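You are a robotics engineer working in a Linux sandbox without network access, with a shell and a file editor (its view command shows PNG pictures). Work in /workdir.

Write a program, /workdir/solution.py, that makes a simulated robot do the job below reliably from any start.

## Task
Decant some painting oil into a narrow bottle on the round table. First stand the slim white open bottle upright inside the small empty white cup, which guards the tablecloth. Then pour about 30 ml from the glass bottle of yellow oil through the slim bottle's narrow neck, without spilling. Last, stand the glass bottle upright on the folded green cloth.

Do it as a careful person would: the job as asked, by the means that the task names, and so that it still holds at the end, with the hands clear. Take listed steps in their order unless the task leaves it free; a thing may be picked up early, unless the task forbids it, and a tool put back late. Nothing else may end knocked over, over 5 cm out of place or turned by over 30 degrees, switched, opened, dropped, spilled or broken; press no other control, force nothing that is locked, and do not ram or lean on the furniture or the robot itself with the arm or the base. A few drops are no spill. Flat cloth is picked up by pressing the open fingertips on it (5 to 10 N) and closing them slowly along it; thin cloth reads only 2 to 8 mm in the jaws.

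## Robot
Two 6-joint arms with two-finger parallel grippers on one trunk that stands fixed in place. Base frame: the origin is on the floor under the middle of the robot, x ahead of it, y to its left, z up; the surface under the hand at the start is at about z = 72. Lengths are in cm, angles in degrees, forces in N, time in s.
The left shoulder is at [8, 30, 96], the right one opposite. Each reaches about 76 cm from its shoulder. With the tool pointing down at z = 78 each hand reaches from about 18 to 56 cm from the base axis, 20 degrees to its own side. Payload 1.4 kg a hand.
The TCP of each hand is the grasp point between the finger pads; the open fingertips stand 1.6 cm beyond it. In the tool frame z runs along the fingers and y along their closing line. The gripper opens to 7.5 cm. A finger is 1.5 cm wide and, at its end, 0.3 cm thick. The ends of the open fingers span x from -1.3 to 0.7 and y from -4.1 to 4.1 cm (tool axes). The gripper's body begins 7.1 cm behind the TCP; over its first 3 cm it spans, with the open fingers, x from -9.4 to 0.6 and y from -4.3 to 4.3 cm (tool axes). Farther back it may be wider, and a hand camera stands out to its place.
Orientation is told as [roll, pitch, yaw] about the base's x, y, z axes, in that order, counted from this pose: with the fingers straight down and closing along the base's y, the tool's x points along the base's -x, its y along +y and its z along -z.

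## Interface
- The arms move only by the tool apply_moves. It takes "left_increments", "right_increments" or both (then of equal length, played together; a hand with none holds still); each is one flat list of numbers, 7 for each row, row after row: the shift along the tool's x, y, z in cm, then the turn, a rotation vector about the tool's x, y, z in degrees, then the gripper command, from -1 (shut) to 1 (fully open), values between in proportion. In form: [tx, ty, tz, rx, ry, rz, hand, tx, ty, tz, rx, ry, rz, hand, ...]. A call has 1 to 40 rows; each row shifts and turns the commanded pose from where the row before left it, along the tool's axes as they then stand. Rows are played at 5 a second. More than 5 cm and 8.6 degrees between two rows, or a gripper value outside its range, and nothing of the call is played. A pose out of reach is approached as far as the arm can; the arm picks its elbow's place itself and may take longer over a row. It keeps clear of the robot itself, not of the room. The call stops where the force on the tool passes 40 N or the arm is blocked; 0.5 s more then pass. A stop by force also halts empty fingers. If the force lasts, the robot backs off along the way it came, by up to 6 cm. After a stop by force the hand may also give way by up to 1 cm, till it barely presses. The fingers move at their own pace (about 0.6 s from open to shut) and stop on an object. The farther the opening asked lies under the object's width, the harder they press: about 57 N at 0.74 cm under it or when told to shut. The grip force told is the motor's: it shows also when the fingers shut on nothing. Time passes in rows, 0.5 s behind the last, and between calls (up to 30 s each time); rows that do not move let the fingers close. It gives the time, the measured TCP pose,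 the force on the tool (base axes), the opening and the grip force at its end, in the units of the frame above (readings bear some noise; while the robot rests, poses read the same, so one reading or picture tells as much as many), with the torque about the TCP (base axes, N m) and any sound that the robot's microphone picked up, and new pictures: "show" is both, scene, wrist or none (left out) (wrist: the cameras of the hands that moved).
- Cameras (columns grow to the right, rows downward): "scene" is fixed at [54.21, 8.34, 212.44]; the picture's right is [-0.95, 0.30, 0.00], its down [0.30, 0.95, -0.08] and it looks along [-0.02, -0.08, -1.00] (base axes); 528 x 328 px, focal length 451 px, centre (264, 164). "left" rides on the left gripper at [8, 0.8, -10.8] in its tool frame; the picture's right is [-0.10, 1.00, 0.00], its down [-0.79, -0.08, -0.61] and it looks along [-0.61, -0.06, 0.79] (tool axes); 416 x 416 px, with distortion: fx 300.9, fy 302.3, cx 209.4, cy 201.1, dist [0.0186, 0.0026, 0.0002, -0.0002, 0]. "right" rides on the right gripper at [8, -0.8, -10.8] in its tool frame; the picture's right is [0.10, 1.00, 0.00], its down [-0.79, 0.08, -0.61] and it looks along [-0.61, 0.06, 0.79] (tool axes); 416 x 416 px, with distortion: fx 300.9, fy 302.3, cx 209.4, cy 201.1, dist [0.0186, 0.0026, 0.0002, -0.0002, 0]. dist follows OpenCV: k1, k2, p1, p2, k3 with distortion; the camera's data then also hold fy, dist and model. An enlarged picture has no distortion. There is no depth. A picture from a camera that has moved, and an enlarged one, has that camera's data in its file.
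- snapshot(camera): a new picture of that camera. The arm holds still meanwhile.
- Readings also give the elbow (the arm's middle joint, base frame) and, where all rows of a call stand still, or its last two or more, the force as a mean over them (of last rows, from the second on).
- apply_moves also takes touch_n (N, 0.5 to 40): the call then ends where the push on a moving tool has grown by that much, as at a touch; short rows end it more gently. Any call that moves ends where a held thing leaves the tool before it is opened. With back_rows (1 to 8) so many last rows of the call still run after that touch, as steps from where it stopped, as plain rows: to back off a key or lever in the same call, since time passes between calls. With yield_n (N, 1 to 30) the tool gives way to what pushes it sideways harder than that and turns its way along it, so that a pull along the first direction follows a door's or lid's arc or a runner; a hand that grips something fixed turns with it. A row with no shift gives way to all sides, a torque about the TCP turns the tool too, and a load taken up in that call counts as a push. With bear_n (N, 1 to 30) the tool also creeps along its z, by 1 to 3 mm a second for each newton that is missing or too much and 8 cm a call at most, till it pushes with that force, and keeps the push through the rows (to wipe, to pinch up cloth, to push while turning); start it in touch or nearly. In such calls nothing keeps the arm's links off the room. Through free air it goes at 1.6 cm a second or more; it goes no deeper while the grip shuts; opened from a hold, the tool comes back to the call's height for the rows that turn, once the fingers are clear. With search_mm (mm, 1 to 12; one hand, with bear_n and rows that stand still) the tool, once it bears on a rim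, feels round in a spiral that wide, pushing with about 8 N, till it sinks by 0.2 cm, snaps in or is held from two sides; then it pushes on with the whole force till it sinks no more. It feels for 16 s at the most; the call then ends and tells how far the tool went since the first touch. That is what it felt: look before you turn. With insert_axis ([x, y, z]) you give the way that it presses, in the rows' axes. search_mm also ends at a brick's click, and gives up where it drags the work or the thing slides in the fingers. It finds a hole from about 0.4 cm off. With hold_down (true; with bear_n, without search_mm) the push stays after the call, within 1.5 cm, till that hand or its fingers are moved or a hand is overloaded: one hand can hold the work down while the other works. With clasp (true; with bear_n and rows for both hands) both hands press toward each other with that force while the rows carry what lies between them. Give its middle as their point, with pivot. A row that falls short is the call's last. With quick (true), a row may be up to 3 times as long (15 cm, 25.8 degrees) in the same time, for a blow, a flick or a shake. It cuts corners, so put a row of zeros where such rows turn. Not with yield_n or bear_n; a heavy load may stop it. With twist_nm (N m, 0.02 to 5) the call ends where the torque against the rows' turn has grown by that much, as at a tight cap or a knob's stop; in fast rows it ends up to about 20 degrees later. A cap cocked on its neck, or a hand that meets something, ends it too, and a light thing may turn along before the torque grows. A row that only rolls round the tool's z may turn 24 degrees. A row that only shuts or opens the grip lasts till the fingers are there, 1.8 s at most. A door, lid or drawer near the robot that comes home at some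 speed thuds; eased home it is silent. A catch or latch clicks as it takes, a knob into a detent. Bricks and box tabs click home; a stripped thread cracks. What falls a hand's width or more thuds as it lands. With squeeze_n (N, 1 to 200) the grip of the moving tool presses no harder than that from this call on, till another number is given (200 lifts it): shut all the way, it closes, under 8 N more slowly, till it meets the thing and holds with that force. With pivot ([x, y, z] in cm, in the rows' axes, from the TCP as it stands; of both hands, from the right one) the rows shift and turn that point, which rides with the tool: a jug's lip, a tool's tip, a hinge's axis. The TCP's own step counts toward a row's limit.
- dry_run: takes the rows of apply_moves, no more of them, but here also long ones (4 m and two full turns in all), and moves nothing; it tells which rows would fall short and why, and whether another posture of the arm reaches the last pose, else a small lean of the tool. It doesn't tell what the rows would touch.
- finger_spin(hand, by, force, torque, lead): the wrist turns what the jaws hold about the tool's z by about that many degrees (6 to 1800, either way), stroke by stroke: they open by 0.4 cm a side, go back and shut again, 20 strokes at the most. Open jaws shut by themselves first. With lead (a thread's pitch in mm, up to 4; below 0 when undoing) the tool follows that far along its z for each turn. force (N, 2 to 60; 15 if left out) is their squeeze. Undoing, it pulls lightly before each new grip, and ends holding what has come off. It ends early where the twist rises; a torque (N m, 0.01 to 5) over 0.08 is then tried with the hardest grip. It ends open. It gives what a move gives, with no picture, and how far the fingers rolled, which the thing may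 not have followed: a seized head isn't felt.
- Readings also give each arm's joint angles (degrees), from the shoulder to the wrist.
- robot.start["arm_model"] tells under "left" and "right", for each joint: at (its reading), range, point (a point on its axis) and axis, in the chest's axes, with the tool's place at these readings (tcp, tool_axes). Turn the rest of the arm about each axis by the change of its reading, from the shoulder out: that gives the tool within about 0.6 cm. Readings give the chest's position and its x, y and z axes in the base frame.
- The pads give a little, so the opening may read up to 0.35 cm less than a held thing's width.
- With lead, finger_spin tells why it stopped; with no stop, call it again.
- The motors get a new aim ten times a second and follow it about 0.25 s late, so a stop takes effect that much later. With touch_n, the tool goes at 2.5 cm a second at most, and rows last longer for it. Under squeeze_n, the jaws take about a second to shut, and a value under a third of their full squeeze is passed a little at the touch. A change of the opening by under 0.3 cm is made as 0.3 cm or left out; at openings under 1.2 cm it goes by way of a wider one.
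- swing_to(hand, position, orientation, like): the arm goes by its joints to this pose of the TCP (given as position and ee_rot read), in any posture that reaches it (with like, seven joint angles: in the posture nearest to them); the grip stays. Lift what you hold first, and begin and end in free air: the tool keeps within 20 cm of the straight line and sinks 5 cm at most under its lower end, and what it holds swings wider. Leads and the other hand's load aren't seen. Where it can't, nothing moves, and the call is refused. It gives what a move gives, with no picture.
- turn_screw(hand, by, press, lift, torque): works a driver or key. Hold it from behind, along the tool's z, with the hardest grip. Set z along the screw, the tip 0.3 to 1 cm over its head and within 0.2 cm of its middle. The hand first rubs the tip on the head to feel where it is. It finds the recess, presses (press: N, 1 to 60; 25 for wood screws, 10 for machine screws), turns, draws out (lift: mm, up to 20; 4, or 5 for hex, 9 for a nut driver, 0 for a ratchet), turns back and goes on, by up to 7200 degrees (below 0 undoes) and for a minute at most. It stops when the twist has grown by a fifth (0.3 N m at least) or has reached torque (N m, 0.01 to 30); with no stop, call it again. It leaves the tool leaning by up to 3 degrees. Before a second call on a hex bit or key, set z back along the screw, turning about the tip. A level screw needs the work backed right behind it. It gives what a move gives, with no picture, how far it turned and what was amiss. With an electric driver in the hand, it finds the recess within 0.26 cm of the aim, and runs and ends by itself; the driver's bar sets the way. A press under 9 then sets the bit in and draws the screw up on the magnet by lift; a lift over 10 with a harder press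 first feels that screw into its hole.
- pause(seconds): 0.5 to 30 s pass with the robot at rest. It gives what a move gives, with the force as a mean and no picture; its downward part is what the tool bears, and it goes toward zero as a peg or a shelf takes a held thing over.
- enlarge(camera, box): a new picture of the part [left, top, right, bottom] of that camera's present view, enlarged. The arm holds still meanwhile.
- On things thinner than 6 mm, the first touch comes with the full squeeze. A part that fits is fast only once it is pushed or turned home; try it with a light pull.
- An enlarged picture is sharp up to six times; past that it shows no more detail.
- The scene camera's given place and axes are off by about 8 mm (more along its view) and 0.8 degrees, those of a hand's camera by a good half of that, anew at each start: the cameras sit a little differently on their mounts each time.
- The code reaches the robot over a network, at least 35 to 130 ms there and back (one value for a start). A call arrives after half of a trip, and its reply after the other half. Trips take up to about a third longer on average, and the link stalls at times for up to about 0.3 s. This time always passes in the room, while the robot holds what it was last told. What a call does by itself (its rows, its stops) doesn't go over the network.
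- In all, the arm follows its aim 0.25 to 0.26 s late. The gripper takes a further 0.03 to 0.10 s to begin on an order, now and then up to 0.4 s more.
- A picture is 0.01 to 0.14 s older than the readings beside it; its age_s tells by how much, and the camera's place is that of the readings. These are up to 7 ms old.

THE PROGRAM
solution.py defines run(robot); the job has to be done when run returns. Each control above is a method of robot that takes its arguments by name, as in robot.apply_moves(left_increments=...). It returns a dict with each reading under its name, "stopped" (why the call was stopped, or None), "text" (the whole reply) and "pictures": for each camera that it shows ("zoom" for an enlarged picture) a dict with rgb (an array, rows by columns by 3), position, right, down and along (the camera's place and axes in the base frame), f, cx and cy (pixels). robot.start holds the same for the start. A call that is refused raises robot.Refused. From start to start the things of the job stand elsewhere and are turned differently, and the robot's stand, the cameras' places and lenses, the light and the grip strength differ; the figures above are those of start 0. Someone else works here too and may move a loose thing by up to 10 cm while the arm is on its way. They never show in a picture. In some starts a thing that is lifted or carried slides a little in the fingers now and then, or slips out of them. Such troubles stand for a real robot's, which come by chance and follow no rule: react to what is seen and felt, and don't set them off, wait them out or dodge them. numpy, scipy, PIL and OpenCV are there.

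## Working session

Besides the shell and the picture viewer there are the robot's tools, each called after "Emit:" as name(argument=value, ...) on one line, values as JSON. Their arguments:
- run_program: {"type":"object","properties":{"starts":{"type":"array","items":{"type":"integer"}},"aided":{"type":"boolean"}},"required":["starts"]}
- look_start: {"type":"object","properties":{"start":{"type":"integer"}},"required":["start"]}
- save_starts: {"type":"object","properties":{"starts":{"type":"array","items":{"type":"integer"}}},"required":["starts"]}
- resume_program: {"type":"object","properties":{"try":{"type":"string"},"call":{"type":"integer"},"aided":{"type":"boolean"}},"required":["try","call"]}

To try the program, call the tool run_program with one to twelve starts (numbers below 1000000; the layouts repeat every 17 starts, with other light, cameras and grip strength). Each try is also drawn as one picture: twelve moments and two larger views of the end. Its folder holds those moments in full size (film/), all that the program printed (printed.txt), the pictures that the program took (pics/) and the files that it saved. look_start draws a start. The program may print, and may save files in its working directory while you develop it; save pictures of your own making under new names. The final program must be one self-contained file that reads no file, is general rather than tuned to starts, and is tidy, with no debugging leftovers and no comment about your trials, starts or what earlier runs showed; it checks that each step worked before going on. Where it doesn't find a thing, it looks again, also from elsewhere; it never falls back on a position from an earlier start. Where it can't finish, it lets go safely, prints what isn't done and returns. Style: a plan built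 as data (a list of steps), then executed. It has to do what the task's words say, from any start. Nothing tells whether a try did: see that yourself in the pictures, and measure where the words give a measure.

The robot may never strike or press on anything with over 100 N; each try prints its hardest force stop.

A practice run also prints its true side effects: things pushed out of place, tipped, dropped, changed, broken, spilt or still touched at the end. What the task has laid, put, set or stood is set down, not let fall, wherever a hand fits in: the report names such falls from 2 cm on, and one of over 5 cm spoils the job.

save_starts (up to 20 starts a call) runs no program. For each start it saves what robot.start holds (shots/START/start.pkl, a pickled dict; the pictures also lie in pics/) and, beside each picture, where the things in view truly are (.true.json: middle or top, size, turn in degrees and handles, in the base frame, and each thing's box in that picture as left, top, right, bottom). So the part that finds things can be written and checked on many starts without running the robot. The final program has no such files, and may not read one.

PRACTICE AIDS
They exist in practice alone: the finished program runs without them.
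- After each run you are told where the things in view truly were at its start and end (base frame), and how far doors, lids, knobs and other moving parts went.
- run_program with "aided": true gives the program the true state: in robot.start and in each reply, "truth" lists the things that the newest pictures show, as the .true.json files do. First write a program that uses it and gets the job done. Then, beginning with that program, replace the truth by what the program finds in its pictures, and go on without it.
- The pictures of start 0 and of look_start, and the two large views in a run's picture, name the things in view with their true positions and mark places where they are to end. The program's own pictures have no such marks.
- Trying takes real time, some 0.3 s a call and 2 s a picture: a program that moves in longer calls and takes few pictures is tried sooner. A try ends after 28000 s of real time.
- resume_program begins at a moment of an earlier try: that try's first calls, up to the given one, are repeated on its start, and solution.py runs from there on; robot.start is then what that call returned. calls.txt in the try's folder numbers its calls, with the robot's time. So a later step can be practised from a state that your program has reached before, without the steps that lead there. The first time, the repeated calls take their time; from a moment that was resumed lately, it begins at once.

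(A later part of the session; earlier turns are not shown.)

```bash
cd /workdir/dev; cat parts/d_arm.py parts/e_table.py
```

```text
# ---------------------------------------------------------------- the arms

OPEN, SHUT = 1.0, -1.0
CAMERA_SLANT = 37.7     # the hand camera looks this far across the fingers' direction


def hand_spheres(half_opening):
    """Rows of x, y, z and radius in the tool frame that cover the gripper and its camera."""
    finger = ((-0.3, 0.2, 1, 0.9), (-1.2, 0.6, -1.3, 1.4), (-0.8, 1.3, -4.5, 1.7), (-4, 1, -3.5, 1.6),
              (-8.2, 1.4, -6, 1.7), (-4.5, 1.4, -6, 1.7), (-0.8, 1.4, -6, 1.7))
    return np.array([(x, s * (half_opening + y), z, r) for x, y, z, r in finger for s in (1, -1)]
                    + [(x, y, -8, 1.7) for x, y in product((-0.9, -4.5, -8), (-2.9, 0, 2.9))]
                    + [(-4.9, 0, -11, 3.1), (-4.9, 0, -14.5, 3.1), (1, 0, -12.5, 1), (4.5, 0, -12.5, 1),
                       (9.2, 0, -12.4, 2)])


class Arm:
    """An arm with its hand camera. Its moves allow for the joints' give and friction."""

    LOW = np.array([-140, -88, 2, -88, -88, -118.0])
    HIGH = np.array([140, 118, 175, 88, 88, 118.0])
    STIFFNESS = np.array([80, 80, 80, 10, 10, 10.0])                # N m per radian
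    FRICTION = np.array([0.17, 0.65, 0.42, 0.43, 0.23, 0.22])       # as the lag that it causes
    FRICTION_PER_KG = np.array([0.45, 1.4, 0.2, 0.9, 0.25, 0.1])

    def __init__(self, robot, side):
        self.robot, self.side = robot, side
        model, chest = robot.start["arm_model"][side], robot.start["chest position"]
        points, last_axis = np.add(model["point"], chest), np.array(model["axis"][6])
        wrist = points[6] + last_axis * ((points[5] - points[6]) @ last_axis)
        links = np.array([points[3] - points[1], points[4] - points[3], wrist - points[4]])
        self.base = np.array([points[0, 0], points[0, 1], points[1, 2]])
        self.offset = apart(points[0], points[1])
        self.lengths = np.linalg.norm(links, axis=1)
        self.crook = 90 - elevation(links[1]) - model["at"][1] - model["at"][3]
        self.wrist = np.array(model["tool_axes"]) @ (wrist - chest - model["tcp"])
        self.bend = Pose()                  # from the tool as read to the tool as its camera finds it
        self.trim = np.zeros((2, 6))        # learnt corrections for joints that turn back, and forth
        self.grip, self.held, self.grasp, self.mass = OPEN, None, None, 0.0
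        self._read(robot.start)
        self.command, self.aim = self.reading, self.joints(self.reading)
        picture = robot.start["pictures"][side]
        fingers = View(picture).fit(FINGERS, self.pose, self.pose.p, (0.3,) * 4, 0.8, colour="dark")
        self.mount = Pose((self.pose.p - fingers.place) @ self.pose.R * (fingers.quality > 0.7))
        self.lens = self.mount @ (self.pose.inverse() @ np.array(picture["position"]))

    @property
    def pose(self):
        return self.reading @ self.bend

    @property
    def load(self):
        """The pose of what the hand holds."""
        return self.pose @ self.grasp

    def chain(self, q):
        """The places of the shoulder, the elbow and the two wrist joints, and the tool's pose as read."""
        out = heading(q[0])
        across = np.array([-out[1], out[0], 0.0])
        slopes = np.radians(np.cumsum(q[1:4]) + [0, self.crook, 0])[:, None]
        links = np.sin(slopes) * out + np.cos(slopes) * UP
        points = np.cumsum([self.base + self.offset * out, *(self.lengths[:, None] * links)], 0)
        x = np.cos(slopes[2]) * out - np.sin(slopes[2]) * UP
        R = np.stack([x, across, links[2]], 1) @ turn(-q[4] * X) @ turn(q[5] * UP)
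        return points, Pose(points[3] - R @ self.wrist, R)

    def pose_at(self, q):
        return self.chain(q)[1] @ self.bend

    def joints(self, pose):
        """The joint angles for a pose; for one out of reach, the elbow's falls below its range."""
        pose = pose @ self.bend.inverse()
        wrist = pose @ self.wrist - self.base
        out = heading(bearing(wrist))
        x, y, z = np.array([out, [-out[1], out[0], 0.0], UP]) @ pose.R
        slope = math.degrees(math.atan2(x[2], z[2])) % 360
        upper, fore, hand = self.lengths
        far, high = wrist @ out - self.offset - hand * sin(slope), wrist[2] - hand * cos(slope)
        fold = math.degrees(math.acos(np.clip((far ** 2 + high ** 2 - upper ** 2 - fore ** 2) / (2 * upper * fore), -1, 1)))
        shoulder = math.degrees(math.atan2(far, high) - math.atan2(fore * sin(fold), upper + fore * cos(fold)))
        elbow = fold - self.crook if fold > 0 else -20
        return np.array([bearing(wrist), shoulder, elbow, slope - shoulder - elbow,
                         math.degrees(math.asin(np.clip(y[2], -1, 1))), math.degrees(math.atan2(y[0], y[1]))])

    def slack(self, q):
        """How far, as an angle, the joints are from their limits and the elbow from straight."""
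        return min((q - self.LOW).min(), (self.HIGH - q).min(), 0.5 * (q[2] + self.crook - 12))

    def spheres(self, q):
        """Rows of x, y, z and radius that cover the arm and what it holds."""
        points, pose = self.chain(q)
        pose = pose @ self.bend
        hand = hand_spheres(self.opening / 2)
        limbs = [points[i] + (points[i + 1] - points[i]) * k / 4 for i in (0, 1) for k in range(1, 5)] + [points[3]]
        rows = [np.column_stack([pose @ hand[:, :3], hand[:, 3]]), [(*p, 4.0) for p in limbs]]
        if self.held:
            r, load = self.held.radius, pose @ self.grasp
            rows.append([(*load.at(h), r) for h in np.linspace(r / 2, self.held.height - r, 7)])
        return np.vstack(rows)

    def aiming(self, eye, target, dip, aside=0.0):
        """The pose that puts the camera at eye, with the target dip degrees below its axis and aside of it."""
        R = hand_axes(bearing(target - eye) + aside, elevation(target - eye) + dip + 90 - CAMERA_SLANT)
        return Pose(eye - R @ self.lens, R)

    def view(self, frame=None):
        """A new picture from the hand's camera, or of a part of it enlarged."""
        if frame is None:
            picture = self.robot.snapshot(camera=self.side)["pictures"][self.side]
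        else:
            picture = self.robot.enlarge(camera=self.side, box=frame)["pictures"]["zoom"]
        return View(picture, self.pose @ self.mount @ self.reading.inverse())

    def level_by(self, upright):
        """Take the lean that the camera finds in an upright thing to be the hand's own."""
        self.bend = Pose(R=self.reading.R.T @ upright.R.T @ self.pose.R)

    def line(self, goal, stride=1.2, swing=3.0, learn=True):
        path = [self.joints(pose) for pose in self.pose_at(self.aim).path_to(goal, stride, swing)]
        if min(map(self.slack, path)) < -4:
            raise Trouble(f"the {self.side} hand's way is out of reach")
        self.follow(path, learn)

    def follow(self, path, learn=True):
        """Pass through these joint angles, leading each joint by what sag and friction take from it."""
        for part in np.array_split(np.array(path), math.ceil(len(path) / 32)):
            last, way, commands = self.joints(self.pose), np.zeros(6), []
            for q in part:
                moving = np.abs(q - last) > 0.05
                way, last = np.where(moving, np.sign(q - last), way), np.where(moving, q, last)
                commands.append(self._lead(q, way))
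            self.aim = part[-1]
            self._play(commands + [commands[-1], self._rest(self.aim)])
        if learn:
            miss = np.clip(self.aim - self.joints(self.pose), -1, 1) * (way != 0)
            self.trim = np.clip(self.trim + miss * np.where([way < 0, way > 0], 0.6, 0.3), -2.5, 2.5)

    def back_off(self):
        """Leave what is between the fingers, upward and back."""
        start = self.pose_at(self.aim)
        goals = [backed(start, back).moved(up * UP) for back, up in ((3, 8), (6, 5), (10, 0))]
        self.line(next((goal for goal in goals if self.slack(self.joints(goal)) > 0), goals[-1]))

    def close_on(self, thing, pose):
        self.grip = SHUT
        self._play([self.command] * 7, squeeze_n=thing.squeeze)
        if abs(self.opening - 2 * thing.radius) > 0.5:
            raise Trouble(f"the fingers missed the {thing.name}")
        self.held, self.mass = thing, thing.mass
        self.hold_at(pose)

    def hold_at(self, pose):
        """Note where the held thing is, its x axis turned toward the hand."""
        grasp = self.pose.inverse() @ pose
        axis = unit(grasp.R[:, 2] * [1, 0, 1])
        toward = unit(axis * axis[2] - UP)
        self.grasp = Pose(grasp.at(10) - 10 * axis, np.stack([toward, np.cross(axis, toward), axis], 1))

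    def lower(self, drop):
        """Go down by about drop, and on in small steps until the held thing rests on something."""
        start = self.pose_at(self.aim)
        self.line(start.moved((1.2 - drop) * UP), 0.8)
        for beyond in np.arange(-0.8, 4.5, 0.4):
            before = self.pose.p[2]
            self.line(start.moved(-(drop + beyond) * UP), 0.2, learn=False)
            height = self.pose.p[2]
            if height - self.pose_at(self.aim).p[2] > 0.7 and before - height < 0.15:
                self.mass = 0.0
                self.follow([self.joints(self.pose)] * 3, learn=False)
                return
        raise Trouble(f"the {self.held.name} did not come to rest")

    def release(self):
        self.grip, self.held, self.mass = OPEN, None, 0.0
        self._play([self.command] * 5)

    def _sag(self, q):
        """The angles by which the joints give under the load."""
        if not self.mass:
            return np.zeros(6)
        centre = self.bend @ self.grasp.at(0.4 * self.held.height)
        rise = [(self.chain(q + d)[1] @ centre - self.chain(q - d)[1] @ centre)[2] for d in np.eye(6) / 2]
        return np.degrees(9.81 * self.mass * np.degrees(rise) / 100 / self.STIFFNESS)

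    def _lead(self, q, way, ease=0.0):
        """The command that brings the joints to q; ease is the share of the friction that bears the load."""
        friction, sag = self.FRICTION + self.mass * self.FRICTION_PER_KG, self._sag(q)
        q = q + np.select([way < 0, way > 0], self.trim, self.trim.mean(0))
        q = q + way * friction + sag - np.clip(sag, -ease * friction, ease * friction)
        return self.chain(np.clip(q, self.LOW + 0.3, self.HIGH - 0.3))[1]

    def _rest(self, q):
        """A command that holds the arm at q, near enough to it for the arm not to count as blocked."""
        for ease in np.linspace(0, 1, 11):
            command = self._lead(q, np.zeros(6), ease)
            if command.angle_to(self.chain(q)[1]) < 6.8:
                break
        return command

    def _play(self, commands, **options):
        rows = []
        for command in commands:
            for pose in self.command.path_to(command, 4.8, 8.3):
                step, self.command = self.command.inverse() @ pose, pose
                rows.append([*step.p, *turn_vector(step.R), self.grip])
        for first in range(0, len(rows), 40):
            increments = [float(value) for row in rows[first:first + 40] for value in row]
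            reply = self.robot.apply_moves(**{f"{self.side}_increments": increments}, show="none", **options)
            self._read(reply)
            trouble = reply["stopped"] or ""
            if self.held and (self.opening < 0.7 * self.held.radius or "left the tool" in trouble):
                trouble, self.held, self.mass = f"the {self.held.name} slipped out", None, 0.0
            if trouble:
                self.aim = self.joints(self.pose)
                if reply["stopped"]:
                    self.command = self.chain(self.aim + 0.7 * self._sag(self.aim))[1]
                raise Trouble(trouble)

    def _read(self, reply):
        roll, pitch, yaw = reply[f"{self.side}_ee_rot"]
        self.reading = Pose(reply[f"{self.side}_position"], hand_axes(yaw, -pitch, roll))
        self.opening = reply[f"{self.side}_opening"]


# ---------------------------------------------------------------- the table: finding things and ways

class Table:
    """Knows where things stand, and moves the arms among them."""

    CENTRE = np.array([55.0, 2.0, TABLE])

    def __init__(self, robot):
        self.robot = robot
        self.arms = self.left, self.right = Arm(robot, "left"), Arm(robot, "right")
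        self.places = {}
        self.offset = np.zeros(3)   # from where the scene camera has things to where the hands find them
        self.marks = {}             # how well each thing matched when it was found
        self.doubts = []            # places where a close look did not confirm a thing
        self.unsure = set()
        self.nested = False         # the slim bottle is in the cup
        self.overview = View(robot.start["pictures"]["scene"])

    def note(self, thing, place):
        if thing is CUP and self.nested:
            self.places[SLIM] = self.places[SLIM] + place - self.places[CUP]
        self.places[thing] = place
        self.unsure.discard(thing)

    def loose(self):
        """The things that stand on the table by themselves."""
        away = [arm.held for arm in self.arms] + [SLIM] * self.nested
        return [thing for thing in (OIL, CUP, SLIM, CLOTH) if thing not in away]

    def missing(self):
        return [thing for thing in self.loose() if thing not in self.places or thing in self.unsure]

    def survey(self):
        """Search the whole table for the missing things, from one view after another."""
        feet = grid(self.CENTRE, (X, 27, 0.5), (Y, 38, 0.5))
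        for view, offset in self._overviews():
            for thing in self.missing():
                score, place = self._search(view, thing, feet, offset)
                if score > thing.enough:
                    self.note(thing, place)
                    self.marks.setdefault(thing, score)
            if not self.missing():
                return
        raise Trouble(f"the {self.missing()[0].name} is not to be seen")

    def watch(self):
        """Follow things that have been moved, as far as the scene camera shows them."""
        view = self.scene()
        for thing in self.loose():
            feet = grid([*(self.places[thing] - self.offset)[:2], TABLE], (X, 12, 0.5), (Y, 12, 0.5))
            score, place = self._search(view, thing, feet, self.offset)
            if score > max(thing.enough, 0.85 * self.marks[thing]):
                self.note(thing, place)

    def scene(self):
        return View(self.robot.snapshot(camera="scene")["pictures"]["scene"])

    def _search(self, view, thing, feet, offset):
        """The best match among these places, those that a close look has not confirmed counting less."""
        scores, places, trust = view.match(thing, feet), feet + offset, np.ones(len(feet))
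        for other in set(self.loose()) - set(self.missing()) - {thing}:
            if CLOTH not in (thing, other):
                scores[apart(places, self.places[other]) < 4.0] = 0
        for doubted, place in self.doubts:
            if doubted is thing and thing in self.unsure:
                trust[apart(places, place) < 4.5] *= 0.85
        best = np.argmax(scores + (scores > thing.enough) * trust * 10 * scores)
        return scores[best], places[best]

    def _overviews(self):
        yield self.scene(), self.offset
        free = [arm for arm in self.arms if not arm.held]
        for arm in free:
            self.park(arm)
        yield self.scene(), self.offset
        for arm in free:
            self.take_viewpoint(arm, self.CENTRE, 48, 50, dip=8)
            view = arm.view()
            self.park(arm)
            yield view, np.zeros(3)

    def free_spots(self, place):
        """Pairs of a penalty and a spot of bare tablecloth near a place."""
        for spot in grid([*place[:2], TABLE], (X, 9, 3), (Y, 9, 3)):
            patch = grid(spot - self.offset, (X, 4, 0.5), (Y, 4, 0.5))
            covered = np.mean(self.overview.sample(self.overview.maps["solid"], patch))
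            if covered < 0.05 and apart(spot, self.places[CLOTH]) > 15:
                yield 0.2 + apart(spot, place) / 15, spot

    def sight(self, arm, thing, half, lean=3.0, view=None):
        """Measure a standing thing with a hand's camera, half cm around where it is thought to be."""
        view, expected = view or arm.view(), Pose(self.places[thing])
        axes = box(half, min(half, 2.5), min(0.5, half / 6))
        try:
            sighting = view.locate(thing, expected, arm.pose.p, (half, half, 0.8, lean), *axes)
        except Trouble:
            self.doubts.append((thing, expected.p))
            self.unsure.add(thing)
            raise
        self.note(thing, sighting.place)
        return sighting

    def inspect(self, arm, thing, distance=31, rise=35, dip=10):
        """Take a close look at a thing, following it if it is moved."""
        for _ in range(4):
            before = self.places[thing]
            self.take_viewpoint(arm, before + 0.55 * thing.height * UP, distance, rise, dip, subject=(thing,))
            self.watch()
            expected = self.places[thing]
            if apart(expected, before) > 4.5:
                continue
            view = arm.view()
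            try:
                sighting = self.sight(arm, thing, 4.5, view=view)
            except Trouble:
                sighting = self.sight(arm, thing, 13, view=view)
            if apart(sighting.place, expected) < 5:
                shift = (sighting.place - expected) * [1, 1, 0]
                self.offset = self.offset + shift
                for other in set(self.loose()) - {thing}:
                    self.note(other, self.places[other] + shift)
                arm.level_by(sighting.seen)
                return
        raise Trouble(f"the {thing.name} does not stay in place")

    def room(self, arm, spheres, spare=()):
        """The least distance from these spheres to the table, the things not spared and the other arm."""
        centres, radii = spheres[:, :3], spheres[:, 3]
        gaps = [centres[:, 2] - TABLE]
        for thing, place in self.places.items():
            if thing not in spare and thing is not CLOTH:
                out, over = apart(centres, place) - thing.radius, centres[:, 2] - TABLE - thing.height
                gaps.append(np.where(out > 0, np.hypot(out, np.maximum(over, 0)), np.maximum(out, over)))
        other = self.left if arm is self.right else self.right
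        body = other.spheres(other.aim)
        gaps.append((cdist(centres, body[:, :3]) - body[:, 3]).min(1) - 1.5)
        return (np.min(gaps, 0) - radii).min()

    def choose(self, arm, options, purpose, spare=()):
        """Of options (penalty, poses, result), the result whose poses leave the arm most slack and room."""
        ranked = []
        for penalty, poses, result in options:
            joints = [arm.joints(pose) for pose in poses]
            slack = min(map(arm.slack, joints))
            if slack > 0:
                ranked.append((min(slack, 12) / 12 - penalty, joints, result))
        best, choice = -math.inf, None
        for worth, joints, result in sorted(ranked, key=lambda entry: -entry[0]):
            if worth > best:
                room = min(self.room(arm, arm.spheres(q), spare) for q in joints)
                worth -= 2 * max(0, 1 - room / 3)
                if room > 0.2 and worth > best:
                    best, choice = worth, result
        if choice is None:
            raise OutOfReach(f"the {arm.side} hand cannot get into place to {purpose}")
        return choice

    def take_viewpoint(self, arm, target, distance, rise, dip, subject=()):
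        """Bring a camera to look at target from about this distance and angle above it, past what the hand holds."""
        def options():
            home = bearing(arm.base - target)
            for swerve, farther, higher in product(range(-40, 41, 10), (0, 4, -3, 8, 14), (0, 10, 20, -7)):
                way = cos(rise + higher) * heading(home + swerve) + sin(rise + higher) * UP
                line = np.array([(*(target + d * way), 4.0) for d in range(9, 24, 3)])
                hidden = max(0.0, -self.room(arm, line, subject))
                for aside in (-20, 20) if arm.held else (0,):
                    pose = arm.aiming(target + (distance + farther) * way, target, dip, aside)
                    yield abs(swerve + aside) / 200 + abs(farther) / 25 + abs(higher) / 40 + hidden / 3, [pose], pose

        self.travel(arm, self.choose(arm, options(), "look"))

    def park(self, arm):
        self.travel(arm, Pose(arm.base * [0, 1.1, 0] + [31, 0, TABLE + 27], hand_axes(0, 0)))

    def travel(self, arm, goal):
        """Go to a pose by the way, direct or raised or drawn in, that keeps best clear of everything."""
        def detours(pose):
            inward = heading(bearing(arm.base - pose.p))
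            shifts = (7 * UP, 14 * UP, 10 * inward, 9 * inward + 9 * UP, -10 * pose.R[:, 2])
            joints = [arm.joints(pose.moved(shift)) for shift in shifts]
            return [[]] + [[q] for q in joints if arm.slack(q) > 0]

        def rooms(route):
            return np.array([self.room(arm, arm.spheres(q)) for q in joint_path(route, 4.0)])

        def spills(route):
            steepest = max(50, arm.load.tilt, (goal @ arm.grasp).tilt) + 3
            return any((arm.pose_at(q) @ arm.grasp).tilt > steepest for q in joint_path(route, 4.0))

        def cost(route):
            if arm.held is OIL and spills(route):
                return math.inf
            return np.sum(np.maximum(5 - rooms(route), 0) ** 3 + 0.5)

        end = arm.joints(goal)
        if np.abs(end - arm.aim).max() < 0.5:
            return
        ways = product(detours(arm.pose_at(arm.aim)), detours(goal))
        routes = [[arm.aim, *first, *last, end] for first, last in ways]
        route = routes[0] if cost(routes[0]) < 30 else min(routes, key=cost)
        gaps = rooms(route)
        if cost(route) == math.inf or gaps.min() < min(0, gaps[0], gaps[-1]) - 0.3:
            raise Trouble(f"the {arm.side} hand finds no free way")
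        arm.follow(joint_path(route, 2.0 if arm.held else 3.5, eased=True))


def joint_path(route, step, eased=False):
    """Joint angles along a route, about step degrees apart; eased, it starts and ends slowly."""
    marks = np.cumsum([0] + [np.max(np.abs(b - a) * [1, 1, 1, 0.7, 0.7, 0.5]) for a, b in zip(route, route[1:])])
    shares = np.linspace(0, 1, int(marks[-1] / step * (1.4 if eased else 1)) + 3)
    if eased:
        shares = (1 - np.cos(np.pi * shares)) / 2
    return np.transpose([np.interp(shares * marks[-1], marks, joint) for joint in np.transpose(route)])
```

```bash
cd /workdir/dev; cat parts/f_pour.py
```

```text
# ---------------------------------------------------------------- pouring

BORE_HEIGHTS = np.arange(0.375, OIL_HEIGHT, 0.05)
BORE_RADII = np.interp(BORE_HEIGHTS, (8.55, 10.02, 11.87), (2.74, 2.47, 1.14))


def volume_below(tilt, level):
    """The oil in the tilted bottle when its surface lies level cm above the collar's middle."""
    depth = np.clip((level - (BORE_HEIGHTS - COLLAR_HEIGHT) * cos(tilt)) / sin(tilt) / BORE_RADII, -1, 1)
    return 0.05 * np.sum(BORE_RADII ** 2 * (np.pi - np.arccos(depth) + depth * np.sqrt(1 - depth ** 2)))


def brim(tilt):
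    """The level at which oil reaches the lip."""
    return (OIL_HEIGHT - COLLAR_HEIGHT) * cos(tilt) - BORE_RADII[-1] * sin(tilt)


def tilt_for(volume, head):
    """The tilt at which this much oil stands head cm above the lip."""
    tilts = np.arange(110, 30, -2.0)
    return float(np.interp(volume, [volume_below(t, brim(t) + head) for t in tilts], tilts))


def lip_of(bottle):
    axis = bottle.R[:, 2]
    return bottle.at(OIL_HEIGHT) + 1.2 * unit(axis * axis[2] - UP)


class Pour:
    """The oil bottle over the slim one. The pouring hand's camera keeps the lip over the mouth;
    the other hand's camera reads the oil's level on the bottle's shoulder."""

    GAP, SHORT = 1.2, 0.45                  # the lip's place: above the mouth, and short of its middle
    DROOP, HOVER = 2.0, 3.0                 # the loaded hand lies lower than it reads; it arrives this high
    STILL, TRICKLE, STREAM = -0.25, 0.3, 0.95       # heights of the oil above the lip

    def __init__(self, table, arm, watcher):
        self.table, self.arm, self.watcher = table, arm, watcher
        self.mouth = table.places[SLIM] + (SLIM_HEIGHT + self.DROOP) * UP
        self.course, self.twist, self.first_tilt = table.choose(arm, self._stances(), "pour", spare=(SLIM,))
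        self.tilt, self.rise = self.first_tilt, self.HOVER
        self.overview = self.collar_offset = self.full = None
        self.poured = 0.0

    def _stances(self):
        for course, twist, first in product(range(110, 200, 5), range(-5, 36, 5), (52, 58, 64)):
            poses = [self._hand_pose(course, twist, tilt, rise) for tilt, rise in ((first, self.HOVER), (70, 2), (90, 0))]
            yield abs(twist - 5) / 80 + abs(course - 150) / 150 + (first - 52) / 40, poses, (course, twist, first)

    def _hand_pose(self, course, twist, tilt, rise):
        """The bottle's top points toward the heading course, the hand beside it and raised by twist."""
        bottle = Pose(R=turn(course * UP) @ turn(tilt * Y) @ turn((90 + twist) * UP))
        lip = self.mouth + (self.GAP + rise) * UP - self.SHORT * heading(course)
        return bottle.moved(lip - lip_of(bottle)) @ self.arm.grasp.inverse()

    def post_watcher(self):
        """Set the other hand's camera a little below the oil's surface, looking at the bottle's shoulder."""
        def options():
            target = self.table.places[SLIM] + (SLIM_HEIGHT - 0.3) * UP
            pouring = self.arm.spheres(self.arm.joints(self._hand_pose(self.course, self.twist, 80, 0)))
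            for angle, distance in product(range(25, 71, 5), (26, 28, 30, 33)):
                pose = self.watcher.aiming(target + distance * heading(self.course - angle), target, -5)
                body = self.watcher.spheres(self.watcher.joints(pose))
                gap = (cdist(body[:, :3], pouring[:, :3]) - body[:, 3:] - pouring[:, 3]).min()
                yield abs(angle - 50) / 40 + abs(distance - 28) / 20 + max(0, 7 - gap) / 2, [pose], pose

        self.table.travel(self.watcher, self.table.choose(self.watcher, options(), "watch"))

    def approach(self):
        self.overview = self.watcher.view()
        self.table.travel(self.arm, self._hand_pose(self.course, self.twist, self.tilt, self.rise))
        try:
            self.aim(3.5)
        except Trouble:
            self.tip(self.tilt, self.HOVER / 2)
            self.aim(3.5)

    def tip(self, tilt, rise=0.0, swing=1.5):
        """Turn the bottle about its lip, which ends rise cm above its pouring place."""
        n = int(max(abs(tilt - self.tilt) / swing, abs(rise - self.rise) / 0.5)) + 1
        steps = np.linspace((self.tilt, self.rise), (tilt, rise), n + 1)[1:]
        self.tilt, self.rise = tilt, rise
        self.arm.follow([self.arm.joints(self._hand_pose(self.course, self.twist, *step)) for step in steps])

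    def aim(self, half=0.6):
        """Find collar and mouth anew; returns how far, sideways, the lip is from its place."""
        view = self.arm.view()
        track_collar(self.arm, view)
        expected = Pose(self.mouth - SLIM_HEIGHT * UP)
        neck = view.locate(NECK, expected, self.mouth, (half, half, half, 3), *box(half, half, max(0.15, half / 12)))
        self.mouth = neck.seen.at(SLIM_HEIGHT)
        return apart(lip_of(self.arm.load), self.mouth - self.SHORT * heading(self.course))

    def gauge(self):
        """The volume of the oil in the bottle."""
        half, offset = 0.8, self.collar_offset
        if offset is None:
            half, offset = 2.0, self.table.places[SLIM] + SLIM_HEIGHT * UP - self.mouth
        expected, self.collar_offset = self.arm.load.moved(offset), None
        view = self.watcher.view(self.overview.frame(expected.at(10.5), 5.5))
        bottle = view.locate(BAND, expected, expected.at(COLLAR_HEIGHT), (0.3, 0.3, 0.5, 2),
                             (view.axes[0], half, 0.06), (view.axes[1], half, 0.06)).seen
        self.collar_offset = bottle.at(COLLAR_HEIGHT) - self.arm.load.at(COLLAR_HEIGHT)
        return volume_below(self.arm.load.tilt, oil_level(view, bottle))

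    def measure(self):
        return float(np.median([self.gauge() for _ in range(3)]))

    def settle(self):
        """Tilt on and come down until the oil stands just below the lip, and measure it there."""
        volumes = []
        for _ in range(14):
            volumes.append(self.gauge())
            last = tilt_for(max(volumes[-2:]), self.STILL)
            if self.tilt > last - 1 and self.rise == 0 and np.ptp(volumes[-2:]) < 8:
                self.full = self.measure()
                return
            tilt = min(self.tilt + 5, last)
            self.tip(tilt, min(self.rise, 0.15 * max(0.0, last - tilt - 2)))
            self.aim(1.0)
        raise Trouble("the oil's level makes no sense")

    def centre(self):
        for _ in range(6):
            if self.aim(1.0) < 0.25:
                return
            self.tip(self.tilt)
        raise Trouble("the lip does not come over the mouth")

    def stream(self, amount):
        """Tilt on slowly until this much has left the bottle, or the lip is off its place."""
        left = self.full - self.poured
        for _ in range(45):
            pace = 0.6 if self.poured > 3 else 1.0
            onward = max(self.tilt + pace, min(self.tilt + 2.5, tilt_for(left, self.TRICKLE)))
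            self.tip(min(onward, tilt_for(left, self.STREAM)))
            if self.aim() > 0.65:
                return
            left = float(np.clip(self.gauge(), left - 7, left + 3))
            self.poured = self.full - left
            if self.poured > amount:
                return

    def run(self, dose):
        """Let a thin stream run, tilt back to measure at rest, and top up if need be."""
        rest = self.tilt
        for _ in range(6):
            self.centre()
            try:
                self.stream(dose - 3)
            except Trouble as trouble:
                print(f"pouring is broken off: {trouble}")
                if not self.arm.held:
                    raise
            self.tip(rest, swing=2.5)
            self.arm.robot.pause(seconds=2)
            self.poured = self.full - self.measure()
            if self.poured > dose - 3.5:
                return
        raise Trouble("the oil does not run")

    def withdraw(self):
        self.tip(min(self.tilt, self.first_tilt), self.HOVER + 1, swing=2.5)


def track_collar(arm, view):
    """Follow the oil bottle as it slides in the fingers, by its collar."""
    load, spread = arm.load, (0.5, 0.5, 0.5, 0.5)
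    try:
        seen = view.locate(COLLAR, load, arm.pose.p, spread, *box(0.6, 0.6, 0.15)).seen
    except Trouble:
        x, y, z = load.R.T
        seen = view.locate(COLLAR, load, arm.pose.p, (1, 1, 1, 5), (x, 2, 0.15), (y, 0.3, 0.15), (z, 3, 0.3)).seen
    if np.linalg.norm(seen.at(COLLAR_HEIGHT) - load.at(COLLAR_HEIGHT)) > 0.12:
        arm.hold_at(seen)


def oil_level(view, bottle):
    """The height over the collar's middle at which the amber ends on the near side of the shoulder."""
    axis = bottle.R[:, 2]
    side, up = unit(np.cross(UP, axis)), unit(UP - axis * axis[2])
    side *= np.sign(side @ (view.eye - bottle.p))
    shoulder = (BORE_HEIGHTS > 7.8) & (BORE_HEIGHTS < 11.5)
    h, r, levels = BORE_HEIGHTS[shoulder], BORE_RADII[shoulder], np.arange(-4.5, 0.6, 0.01)
    high = (levels[:, None] - (h - COLLAR_HEIGHT) * axis[2]) / up[2]
    wide = np.sqrt(np.maximum(r ** 2 - high ** 2, 0))
    line = bottle.p + h[:, None] * axis + high[..., None] * up + wide[..., None] * side
    step = sum(view.sample(view.maps["amber"], line - d * UP) - view.sample(view.maps["amber"], line + d * UP)
               for d in (0.03, 0.08, 0.15))
    scores = np.nansum(step * (wide > 0.3), 1)
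    return levels[scores.argmax()]
```

```bash
cd /workdir/dev; cat parts/g_job.py
```

```text
# ---------------------------------------------------------------- the job

def front_grasps(arm, point):
    """Fingers pointing away from the shoulder and slanting down, the camera below them."""
    for swerve, pitch in product(range(-40, 41, 10), range(45, 81, 5)):
        R = hand_axes(bearing(point - arm.base) + swerve, pitch)
        yield abs(swerve) / 100 + (pitch - 45) / 80, Pose(point, R)


def side_grasps(arm, point):
    """Fingers pointing to the robot's left and slanting down, the camera over the bottle's mouth."""
    for yaw, slant in product(range(50, 141, 2), (42, 36, 48)):
        yield abs(slant - 42) / 20 + abs(yaw - 90) / 200, Pose(point, hand_axes(yaw + 180, slant - 90))


def holds_to_pour(arm):
    """Whether the held bottle's mouth points to the camera's side of the hand."""
    return arm.grasp.R[0, 2] > 0


def spots_around(place, radius):
    """Pairs of a penalty and a place to set something down."""
    return [(0.0, place)] + [(0.3, place + radius * heading(angle)) for angle in range(0, 360, 60)]


def track_slim(arm, view):
    """Follow the slim bottle as it turns in the fingers, by its flanks."""
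    flanks = view.fit(SLIM_FLANKS, arm.load, arm.pose.p, (0.3, 0.3, 0.1, 6), 0.7)
    if flanks.quality > 0.6 and np.linalg.norm(flanks.seen.p - arm.load.p) > 0.7:
        arm.hold_at(flanks.seen)


class Job(Table):
    """The steps of the job, and what has been done of it."""

    def __init__(self, robot):
        super().__init__(robot)
        self.origins, self.stood, self.poured = {}, set(), 0.0
        self.upset = self.clear = False

    def pick(self, arm, thing, grasps, lift):
        """Close in on a thing with a look at each stage, grip it and lift it."""
        def choose(reluctance):
            options = ((penalty + reluctance * pose.angle_to(arm.pose),
                        [backed(pose, 10), backed(pose, 5), pose, pose.moved(lift * UP)], pose)
                       for penalty, pose in grasps(arm, self.places[thing] + thing.grip_height * UP))
            return self.choose(arm, options, f"take the {thing.name}", spare=(thing,))

        self.inspect(arm, thing)
        grasp = choose(0)
        for _ in range(4):
            self.travel(arm, backed(grasp, 10))
            arm.level_by(self.sight(arm, thing, 3.0, 2.5).seen)
            grasp = choose(1 / 30)
            if grasp.angle_to(arm.pose) < 10 and np.linalg.norm(backed(grasp, 10).p - arm.pose.p) < 3:
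                break
        else:
            raise Trouble(f"the hand does not line up with the {thing.name}")
        grasp = grasp.moved(-self.places[thing])
        for distance, half, lean in ((5, 1.5, 1.0), (0, 1.0, 0.3)):
            arm.line(backed(grasp, distance).moved(self.places[thing]))
            arm.level_by(self.sight(arm, thing, half, lean).seen)
        arm.line(grasp.moved(self.places[thing]))
        arm.close_on(thing, Pose(self.places[thing]))
        self.origins[thing] = self.places.pop(thing)
        arm.line(arm.pose_at(arm.aim).moved(lift * UP), stride=0.8)

    def carry_to(self, arm, spots, height, spare=()):
        """Bring the held thing upright to height above one of the spots (penalty, foot), turned as suits the arm."""
        def options():
            for (penalty, foot), yaw in product(spots, range(0, 360, 4)):
                pose = Pose(foot, turn(yaw * UP)) @ arm.grasp.inverse()
                crosswise = abs(bearing(pose.R[:, 2]) - bearing(foot - arm.base))
                swing = np.abs(arm.joints(pose) - arm.aim).max()
                yield penalty + crosswise / 100 + max(0, swing - 90) / 30, [pose.moved(height * UP), pose.moved(3 * UP)], pose

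        pose = self.choose(arm, options(), f"set the {arm.held.name} down", spare)
        self.travel(arm, pose.moved(height * UP))

    def let_go(self, arm):
        self.places[arm.held] = arm.load.p
        arm.release()
        arm.back_off()

    def put_back(self, arm):
        origin = self.origins[arm.held]
        if arm.held is OIL and not holds_to_pour(arm):
            spots = list(self.free_spots(origin + 13 * heading(bearing(arm.base - origin))))
        else:
            spots = [(0.0, origin), *self.free_spots(origin)]
        self.carry_to(arm, spots, 6)
        arm.lower(arm.load.p[2] - TABLE)
        self.let_go(arm)

    def poor_holds(self):
        """The arms whose fingers have slid onto a bottle's shoulder, or that cannot pour as they hold."""
        return [arm for arm in self.arms if arm.held
                and (arm.opening < 2 * arm.held.radius - 0.55 or arm.held is OIL and not holds_to_pour(arm))]

    def change_hold(self):
        self.put_back(self.poor_holds()[0])

    def pick_slim(self):
        self.pick(self.left, SLIM, front_grasps, 11.0)

    def lower_slim(self):
        arm = self.left
        self.inspect(arm, CUP, 26, 45, 20)
        track_slim(arm, arm.view())
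        floor = self.places[CUP] + CUP_FLOOR * UP
        self.carry_to(arm, [(0, floor)], 9.5, spare=(CUP,))
        arm.line(arm.pose_at(arm.aim).moved(-5.5 * UP), 0.6)
        for _ in range(4):
            view = arm.view()
            track_slim(arm, view)
            cup = view.locate(RIM, Pose(self.places[CUP]), arm.pose.p, (1, 1, 0.6, 0.5), *box(2, 1.2, 0.2))
            self.places[CUP] = cup.place
            miss = (cup.place - arm.load.p) * [1, 1, 0]
            if np.linalg.norm(miss) < 0.45:
                break
            arm.line(arm.pose_at(arm.aim).moved(miss), 0.4)
        else:
            raise Trouble("the slim bottle does not line up with the cup")
        arm.lower(arm.load.p[2] - cup.place[2] - CUP_FLOOR)
        self.nested = True
        self.let_go(arm)

    def check_slim(self, arm, view):
        """See that the slim bottle stands upright in the cup; returns the bottle as seen."""
        cup = self.sight(arm, CUP, 4, view=view)
        expected = Pose(cup.seen.at(CUP_FLOOR), cup.seen.R)
        bottle = view.locate(NECK, expected, expected.p, (0.7, 0.7, 0.2, 2), *box(1.5, 0, 0.3)).seen
        self.places[SLIM] = cup.place + (bottle.p - cup.seen.p) @ cup.seen.R
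        if (cup.seen.inverse() @ bottle).tilt > 7:
            raise Trouble("the slim bottle leans in the cup")
        return bottle

    def confirm_slim(self):
        for distance, rise in ((29, 25), (33, 38), (33, 15)):
            self.take_viewpoint(self.left, self.places[CUP] + 8 * UP, distance, rise, 5, subject=(CUP, SLIM))
            try:
                self.check_slim(self.left, self.left.view())
            except Trouble as trouble:
                print(f"looking again: {trouble}")
                continue
            self.stood.add(SLIM)
            return
        self.nested = False
        self.unsure.add(SLIM)
        raise Trouble("the slim bottle does not stand in the cup")

    def pick_oil(self):
        """Take the oil bottle from the side; if it stands too far off for that, from the front, to bring it nearer."""
        self.park(self.left)
        try:
            self.pick(self.right, OIL, side_grasps, 7.0)
        except OutOfReach:
            self.pick(self.right, OIL, front_grasps, 7.0)
        else:
            track_collar(self.right, self.right.view())

    def pour(self):
        self.watch()
        for _ in range(2):
            pour = Pour(self, self.right, self.left)
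            pour.post_watcher()
            self.left.level_by(self.check_slim(self.left, self.left.view()))
        pour.approach()
        try:
            pour.settle()
            pour.run(DOSE - self.poured)
        finally:
            self.poured += pour.poured
            if self.right.held:
                pour.withdraw()

    def sight_cloth(self, arm):
        feet = grid(self.places[CLOTH], (X, 12, 0.5), (Y, 12, 0.5))
        scores = arm.view().match(CLOTH, feet)
        if scores.max() < 0.2:
            self.unsure.add(CLOTH)
            raise Trouble("the green cloth is not where it was expected")
        self.places[CLOTH] = feet[scores.argmax()]

    def stand_oil(self):
        arm = self.right
        self.watch()
        for _ in range(3):
            top = self.places[CLOTH] + CLOTH.height * UP
            self.carry_to(arm, spots_around(top + heading(bearing(self.CENTRE - top)), 2.0), 7)
            self.sight_cloth(arm)
            if apart(self.places[CLOTH], top) < 2:
                break
        if apart(self.places[CLOTH], arm.load.p) > 4.5:
            raise Trouble("the oil bottle does not line up with the cloth")
        track_collar(arm, arm.view())
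        arm.lower(arm.load.p[2] - TABLE - CLOTH.height)
        self.let_go(arm)
        if self.sight(arm, OIL, 2).seen.tilt > 12:
            raise Trouble("the oil bottle does not stand upright")
        self.stood.add(OIL)

    def clear_hands(self):
        for arm in self.arms:
            if not arm.held:
                self.park(arm)
        self.clear = True

    def regroup(self):
        """After a setback: free the fingers, lift what is held and clear the view."""
        for arm in self.arms:
            if not arm.held and arm.grip == SHUT:
                arm.release()
            if arm.held:
                clearance = TABLE + 9 - arm.load.p[2]
                if clearance > 0:
                    arm.line(arm.pose_at(arm.aim).moved(clearance * UP), 0.8)
                self.carry_to(arm, spots_around(arm.base * [0, 0.7, 0] + [37, 0, TABLE], 4.0), 12)
            else:
                if arm.pose.p[2] < TABLE + 16:
                    arm.back_off()
                self.park(arm)
        self.upset = False

    def give_up(self):
        for arm in self.arms:
            for act in (self.put_back,) * bool(arm.held) + (self.park,):
                try:
                    act(arm)
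                except (Trouble, self.robot.Refused) as trouble:
                    print(f"the {arm.side} hand stays where it is: {trouble}")
                    break


class Step(NamedTuple):
    name: str
    act: Callable
    done: Callable


PLAN = [
    Step("free the hands after a setback", Job.regroup, lambda job: not job.upset),
    Step("find the things", Job.survey, lambda job: not job.missing()),
    Step("set a bottle down to take it anew", Job.change_hold, lambda job: not job.poor_holds()),
    Step("pick up the slim bottle", Job.pick_slim, lambda job: job.left.held is SLIM or job.nested),
    Step("stand the slim bottle in the cup", Job.lower_slim, lambda job: job.nested),
    Step("see that it stands upright", Job.confirm_slim, lambda job: SLIM in job.stood),
    Step("pick up the oil bottle", Job.pick_oil, lambda job: job.right.held is OIL or OIL in job.stood),
    Step("pour 30 ml into the slim bottle", Job.pour, lambda job: job.poured > DOSE - 4),
    Step("stand the oil bottle on the cloth", Job.stand_oil, lambda job: OIL in job.stood),
    Step("take the hands clear", Job.clear_hands, lambda job: job.clear),
]


def run(robot):
    """Work at the first step of the plan that is not done, until all are or one keeps failing."""
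    job, setbacks = Job(robot), Counter()
    while open_steps := [step for step in PLAN if not step.done(job)]:
        step = open_steps[0]
        if setbacks[step] >= 5:
            job.give_up()
            print("not done:", "; ".join(step.name for step in open_steps))
            return
        print(step.name)
        try:
            step.act(job)
        except (Trouble, robot.Refused) as trouble:
            print(f"setback: {trouble}")
            setbacks[step] += 1
            job.upset = True
    print(f"done, with about {job.poured:.0f} ml poured")
```

```bash
cd /workdir/dev; cat harness.py; cat brief.py; cat t_harness.py
```

```text
"""Runs prog.run with logging: trace.txt (text), trace.pkl (pictures and arguments), ov/*.png (overlays)."""
import pickle,os,sys,time,traceback
import prog
from prog import *
from draw import overlay
np.set_printoptions(suppress=True,linewidth=220,precision=2)
NAMES={SLIM:'empty var',CUP:'mixing',OIL:'linseed',CLOTH:'folded',NECK:'empty var',COLLAR:'linseed',BAND:'linseed',RIM:'mixing'}
class Proxy:
    Refused=None
    def __init__(s,r):
        s.r=r;s.start=r.start;s.Refused=r.Refused;s.truth={};s.n=0;s.clock=0;s.note(r.start)
    def note(s,rep):
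        s.clock=rep.get('clock',s.clock)
        for t in rep.get('truth') or []:
            if 'centre' in t and t['name'].startswith(tuple(NAMES.values())):
                o=s.truth.get(t['name']);s.truth[t['name']]=t
                held=[a.held for a in ARMS if a.held]
                if o and not any(t['name'].startswith(NAMES[h]) for h in held):
                    d=np.subtract(t['centre'],o['centre'])
                    if np.linalg.norm(d)>0.5 or abs(t.get('tilt',0)-o.get('tilt',0))>3: log('MOVED',t['name'],np.array(o['centre']),'->',np.array(t['centre']),'tilt',t.get('tilt'))
    def T(s,th):
        t=[t for k,t in s.truth.items() if k.startswith(NAMES[th])];return t[0] if t else None
    def __getattr__(s,k):
        f=getattr(s.r,k)
        def g(**kw):
            rep=f(**kw);s.n+=1;s.note(rep)
            extra=[l for l in rep['text'].split('\n') if any(w in l for w in('reach','stopped','sound','heard','thud'))]
            if extra: log('   TEXT',*extra)
            return rep
        return g
SC=[];LAST=[None];HELD=set();LOG=[];REC=[];ARMS=[];P=None
def log(*a): LOG.append('%d t%.0f '%((P.n,P.clock) if P else (0,0))+' '.join(('%.2f'%x if isinstance(x,float) else str(x)) for x in a))
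def wrap(cls,name):
    def deco(f):
        old=getattr(cls,name);setattr(cls,name,lambda *a,**k:f(old,*a,**k))
    return deco
DONE=False
def install():
    @wrap(View,'__init__')
    def _(old,s,picture,correction=Pose()):
        old(s,picture,correction);LAST[0]=s;s.pic=picture;s.corr=correction;s.n=P.n;s.marks=[];REC.append(dict(n=P.n,pic=picture,corr=(correction.p,correction.R),marks=s.marks,truth=dict(P.truth)))
    @wrap(View,'fit')
    def _(old,s,*a,**k):
        s.lastfit=old(s,*a,**k);s.fits=getattr(s,'fits',[])+[s.lastfit];return s.lastfit
    @wrap(View,'match')
    def _(old,s,*a,**k):
        r=old(s,*a,**k);s.lastscore=r.max();return r
    @wrap(View,'locate')
    def _(old,s,thing,expected,pivot,spread,*axes):
        s.fits=[];f=None
        try: f=old(s,thing,expected,pivot,spread,*axes);return f
        finally:
            f=f or max(s.fits,key=lambda x:x.quality);key=[k for k,v in vars(prog).items() if v is thing][0]
            s.marks.append(dict(thing=key,expected=(expected.p,expected.R),pivot=pivot,spread=spread,axes=axes,seen=(f.seen.p,f.seen.R),q=f.quality,score=s.lastscore))
            t=P.T(thing);tr=''
            if t and thing in(SLIM,CUP,OIL,RIM): tr='true-place %s'%(np.array([*t['centre'][:2],t['foot_top_z'][0]])-f.place)
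            log('  see',key,'sc',float(s.lastscore),'q',float(f.quality),'(%s)'%' '.join('%.2f'%x.quality for x in s.fits),'d',f.place-expected.p,'lean',turn_vector(f.seen.R@expected.R.T).round(1),tr)
    @wrap(Arm,'__init__')
    def _(old,s,*a):
        old(s,*a);ARMS.append(s);log('mount',s.side,s.mount.p)
    @wrap(Arm,'follow')
    def _(old,s,path,learn=True):
        try: return old(s,path,learn)
        finally: log(s.side[0],len(path),'at',s.pose.p.round(1),'err',s.pose.p-s.pose_at(path[-1]).p,'dq',(s.joints(s.pose)-path[-1]).round(1),'sl %.0f'%s.slack(path[-1]),'op',s.opening)
    @wrap(Arm,'close_on')
    def _(old,s,*a):
        try: return old(s,*a)
        finally: log('GRIP',s.opening,s.grasp and s.grasp.inverse().p,'bend',turn_vector(s.bend.R))
    def where(s):
        return ['%s %s%s'%(t.name[:4],s.places[t][:2].round(1),'e%s'%(np.array(P.T(t)['centre'][:2])-s.places[t][:2]).round(1) if P.T(t) else '') for t in s.loose() if t in s.places]
    @wrap(Table,'_search')
    def _(old,s,view,thing,*a):
        r=old(s,view,thing,*a);SC.append('%.2f'%r[0]);view.marks.append(dict(spot=r[1]-a[1],name=[k for k,v in vars(prog).items() if v is thing][0]));return r
    for nm in('survey','watch'):
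        @wrap(Table,nm)
        def _(old,s,nm=nm):
            SC.clear()
            try: old(s)
            finally: log(nm,*SC,*where(s))
    prog.PLAN[1]=prog.PLAN[1]._replace(act=Table.survey)
    @wrap(Job,'sight_cloth')
    def _(old,s,arm):
        try: old(s,arm)
        finally: log('CLOTH',float(LAST[0].lastscore),s.places[CLOTH]-arm.load.p,'true',P.T(CLOTH) and np.subtract(P.T(CLOTH)['centre'],P.T(OIL)['centre']));LAST[0].marks.append(dict(spot=s.places[CLOTH],name='CLOTH'))
    @wrap(Arm,'view')
    def _(old,s,frame=None):
        v=old(s,frame);t=s.held and P.T(s.held)
        if t and frame is None:
            h=(s.load.inverse()@np.array(t['centre']))-s.held.height/2*UP;log('  inhand true-own',h,'tilt',t['tilt'],'own %.0f'%s.load.tilt)
        return v
    oldt=prog.track_slim
    def ts(arm,view):
        E=arm.load;oldt(arm,view);f=view.lastfit;log('  flanks q',float(f.quality),'foot',(f.seen.p-E.p)@E.R,'d',(f.place-E.p)@E.R)
    prog.track_slim=ts
    @wrap(Arm,'hold_at')
    def _(old,s,pose):
        g=s.grasp;old(s,pose)
        if g is not None and s.held in HELD:
            d=s.grasp.inverse().p-g.inverse().p
            if np.linalg.norm(d)>0.3 or g.angle_to(s.grasp)>2: log('SLID',s.held.name,d,float(g.angle_to(s.grasp)))
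        HELD.add(s.held)
    @wrap(Pour,'aim')
    def _(old,s,*a):
        r=old(s,*a);B=s.arm.load;F=turn(s.course*UP);t,m=P.T(OIL),P.T(SLIM);tr=''
        if t and m:
            Bt=Pose(R=turn(bearing(B.R[:,2])*UP)@turn(t['tilt']*Y));Bt=Bt.moved(np.array(t['centre'])-Bt.at(7.15));tr='true %s tilt %s'%((lip_of(Bt)-m['centre']-7.5*UP)@F,t['tilt'])
        log('AIM gap',(lip_of(B)-s.mouth)@F,'tilt %.1f'%B.tilt,'mouth',s.mouth,tr);return r
    oldl=prog.oil_level
    def lvl(view,b):
        r=oldl(view,b);view.marks.append(dict(level=r,bottle=(b.p,b.R)));return r
    prog.oil_level=lvl
    @wrap(Pour,'gauge')
    def _(old,s):
        r=old(s);t=s.arm.load.tilt;L=LAST[0].marks[-1]['level'];log('GAUGE tilt %.1f level %.2f head %.2f V %.1f'%(t,L,L-brim(t),r),'off',s.collar_offset,'poured %.1f'%(s.full-r) if s.full else '');return r
    @wrap(Pour,'approach')
    def _(old,s):
        log('STANCE',s.course,s.twist,s.first_tilt,'watch',s.watcher.pose@s.watcher.lens-s.table.places[SLIM]-15*UP);return old(s)
    prog.print=lambda *a:(log('##',*a),print(*a) if ':' in a[0] or a[0].startswith('done') else 0)
def run(robot):
    global P,DONE
    P=Proxy(robot);LOG.clear();REC.clear();ARMS.clear();HELD.clear()
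    if not DONE: install();DONE=True
    try: prog.run(P)
    except Exception: log(traceback.format_exc());print(traceback.format_exc()[-300:])
    finally:
        open('trace.txt','w').write('\n'.join(LOG)+'\n');pickle.dump(REC,open('trace.pkl','wb'))
"""brief.py RUN...: the gist of traces."""
import sys,glob,re
import numpy as np
np.set_printoptions(suppress=True,precision=2,linewidth=200)
def nums(s): return [float(x) for x in re.findall(r'-?\d+\.?\d*',s)]
for run in sys.argv[1:]:
  for f in sorted(glob.glob(f'/workdir/runs/{run}*/trace.txt'),key=lambda f:nums(f)):
    L=open(f).read().split('\n');print('=====',f.split('/')[-2],*[l for l in L if re.match(r'\d+ t\d+',l)][-1].split()[:2],*[' '.join(l.split()[3:6]) for l in L if 'STANCE' in l],'grips',*['%.2f@%.1f'%(nums(l)[2],nums(l)[5]) for l in L if 'GRIP' in l and len(nums(l))>8])
    G=[];A=[];Q={};head=-9;first=None
    for l in L:
        if any(k in l for k in('MOVED','TEXT','Error','SLID')) or ('##' in l and ':' in l): print('  ',l[:170])
        m=re.search(r'see (\w+) sc ([\d.]+) q ([\d.]+)',l)
        if m: Q.setdefault(m[1],[]).append((float(m[3]),float(m[2]),l.split()[0]))
        if 'GAUGE' in l and l[0].isdigit():
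            G.append(nums(l[l.index('tilt'):]))
            if G[-1][2]>0.15 and last: A.append(last)
        if 'AIM' in l and 'true' in l and l[0].isdigit():
            v=nums(l[l.index('gap'):]);last=v[:4]+v[7:11];first=first or last
    print('   q',' '.join('%s %.2f@%s/%.2f'%(k,min(v)[0],min(v)[2],min(x[1] for x in v)) for k,v in Q.items()))
    if G: print('   V',' '.join('%.0f:%.0f'%(x[0],x[3]) for x in G),'maxhead %.2f'%max(x[2] for x in G))
    if A:
        a=np.array(A);print('   gap',a[:,4:7].mean(0),'min',a[:,4:7].min(0),'max',a[:,4:7].max(0),'true-own',(a[:,4:8]-a[:,:4]).mean(0),'first',np.array(first[4:7]))
import pickle,json,os,harness
os.chdir('/tmp')
class R:
    start=pickle.load(open('/workdir/shots/0/start.pkl','rb'));Refused=KeyError
    j=json.load(open('/workdir/shots/0/pics/000_scene.true.json'));start['truth']=j if isinstance(j,list) else j['things']
    def snapshot(s,camera): return dict(s.start,text='')
    def apply_moves(s,**k): raise SystemExit(print('reached first move',harness.LOG))
harness.run(R())
```

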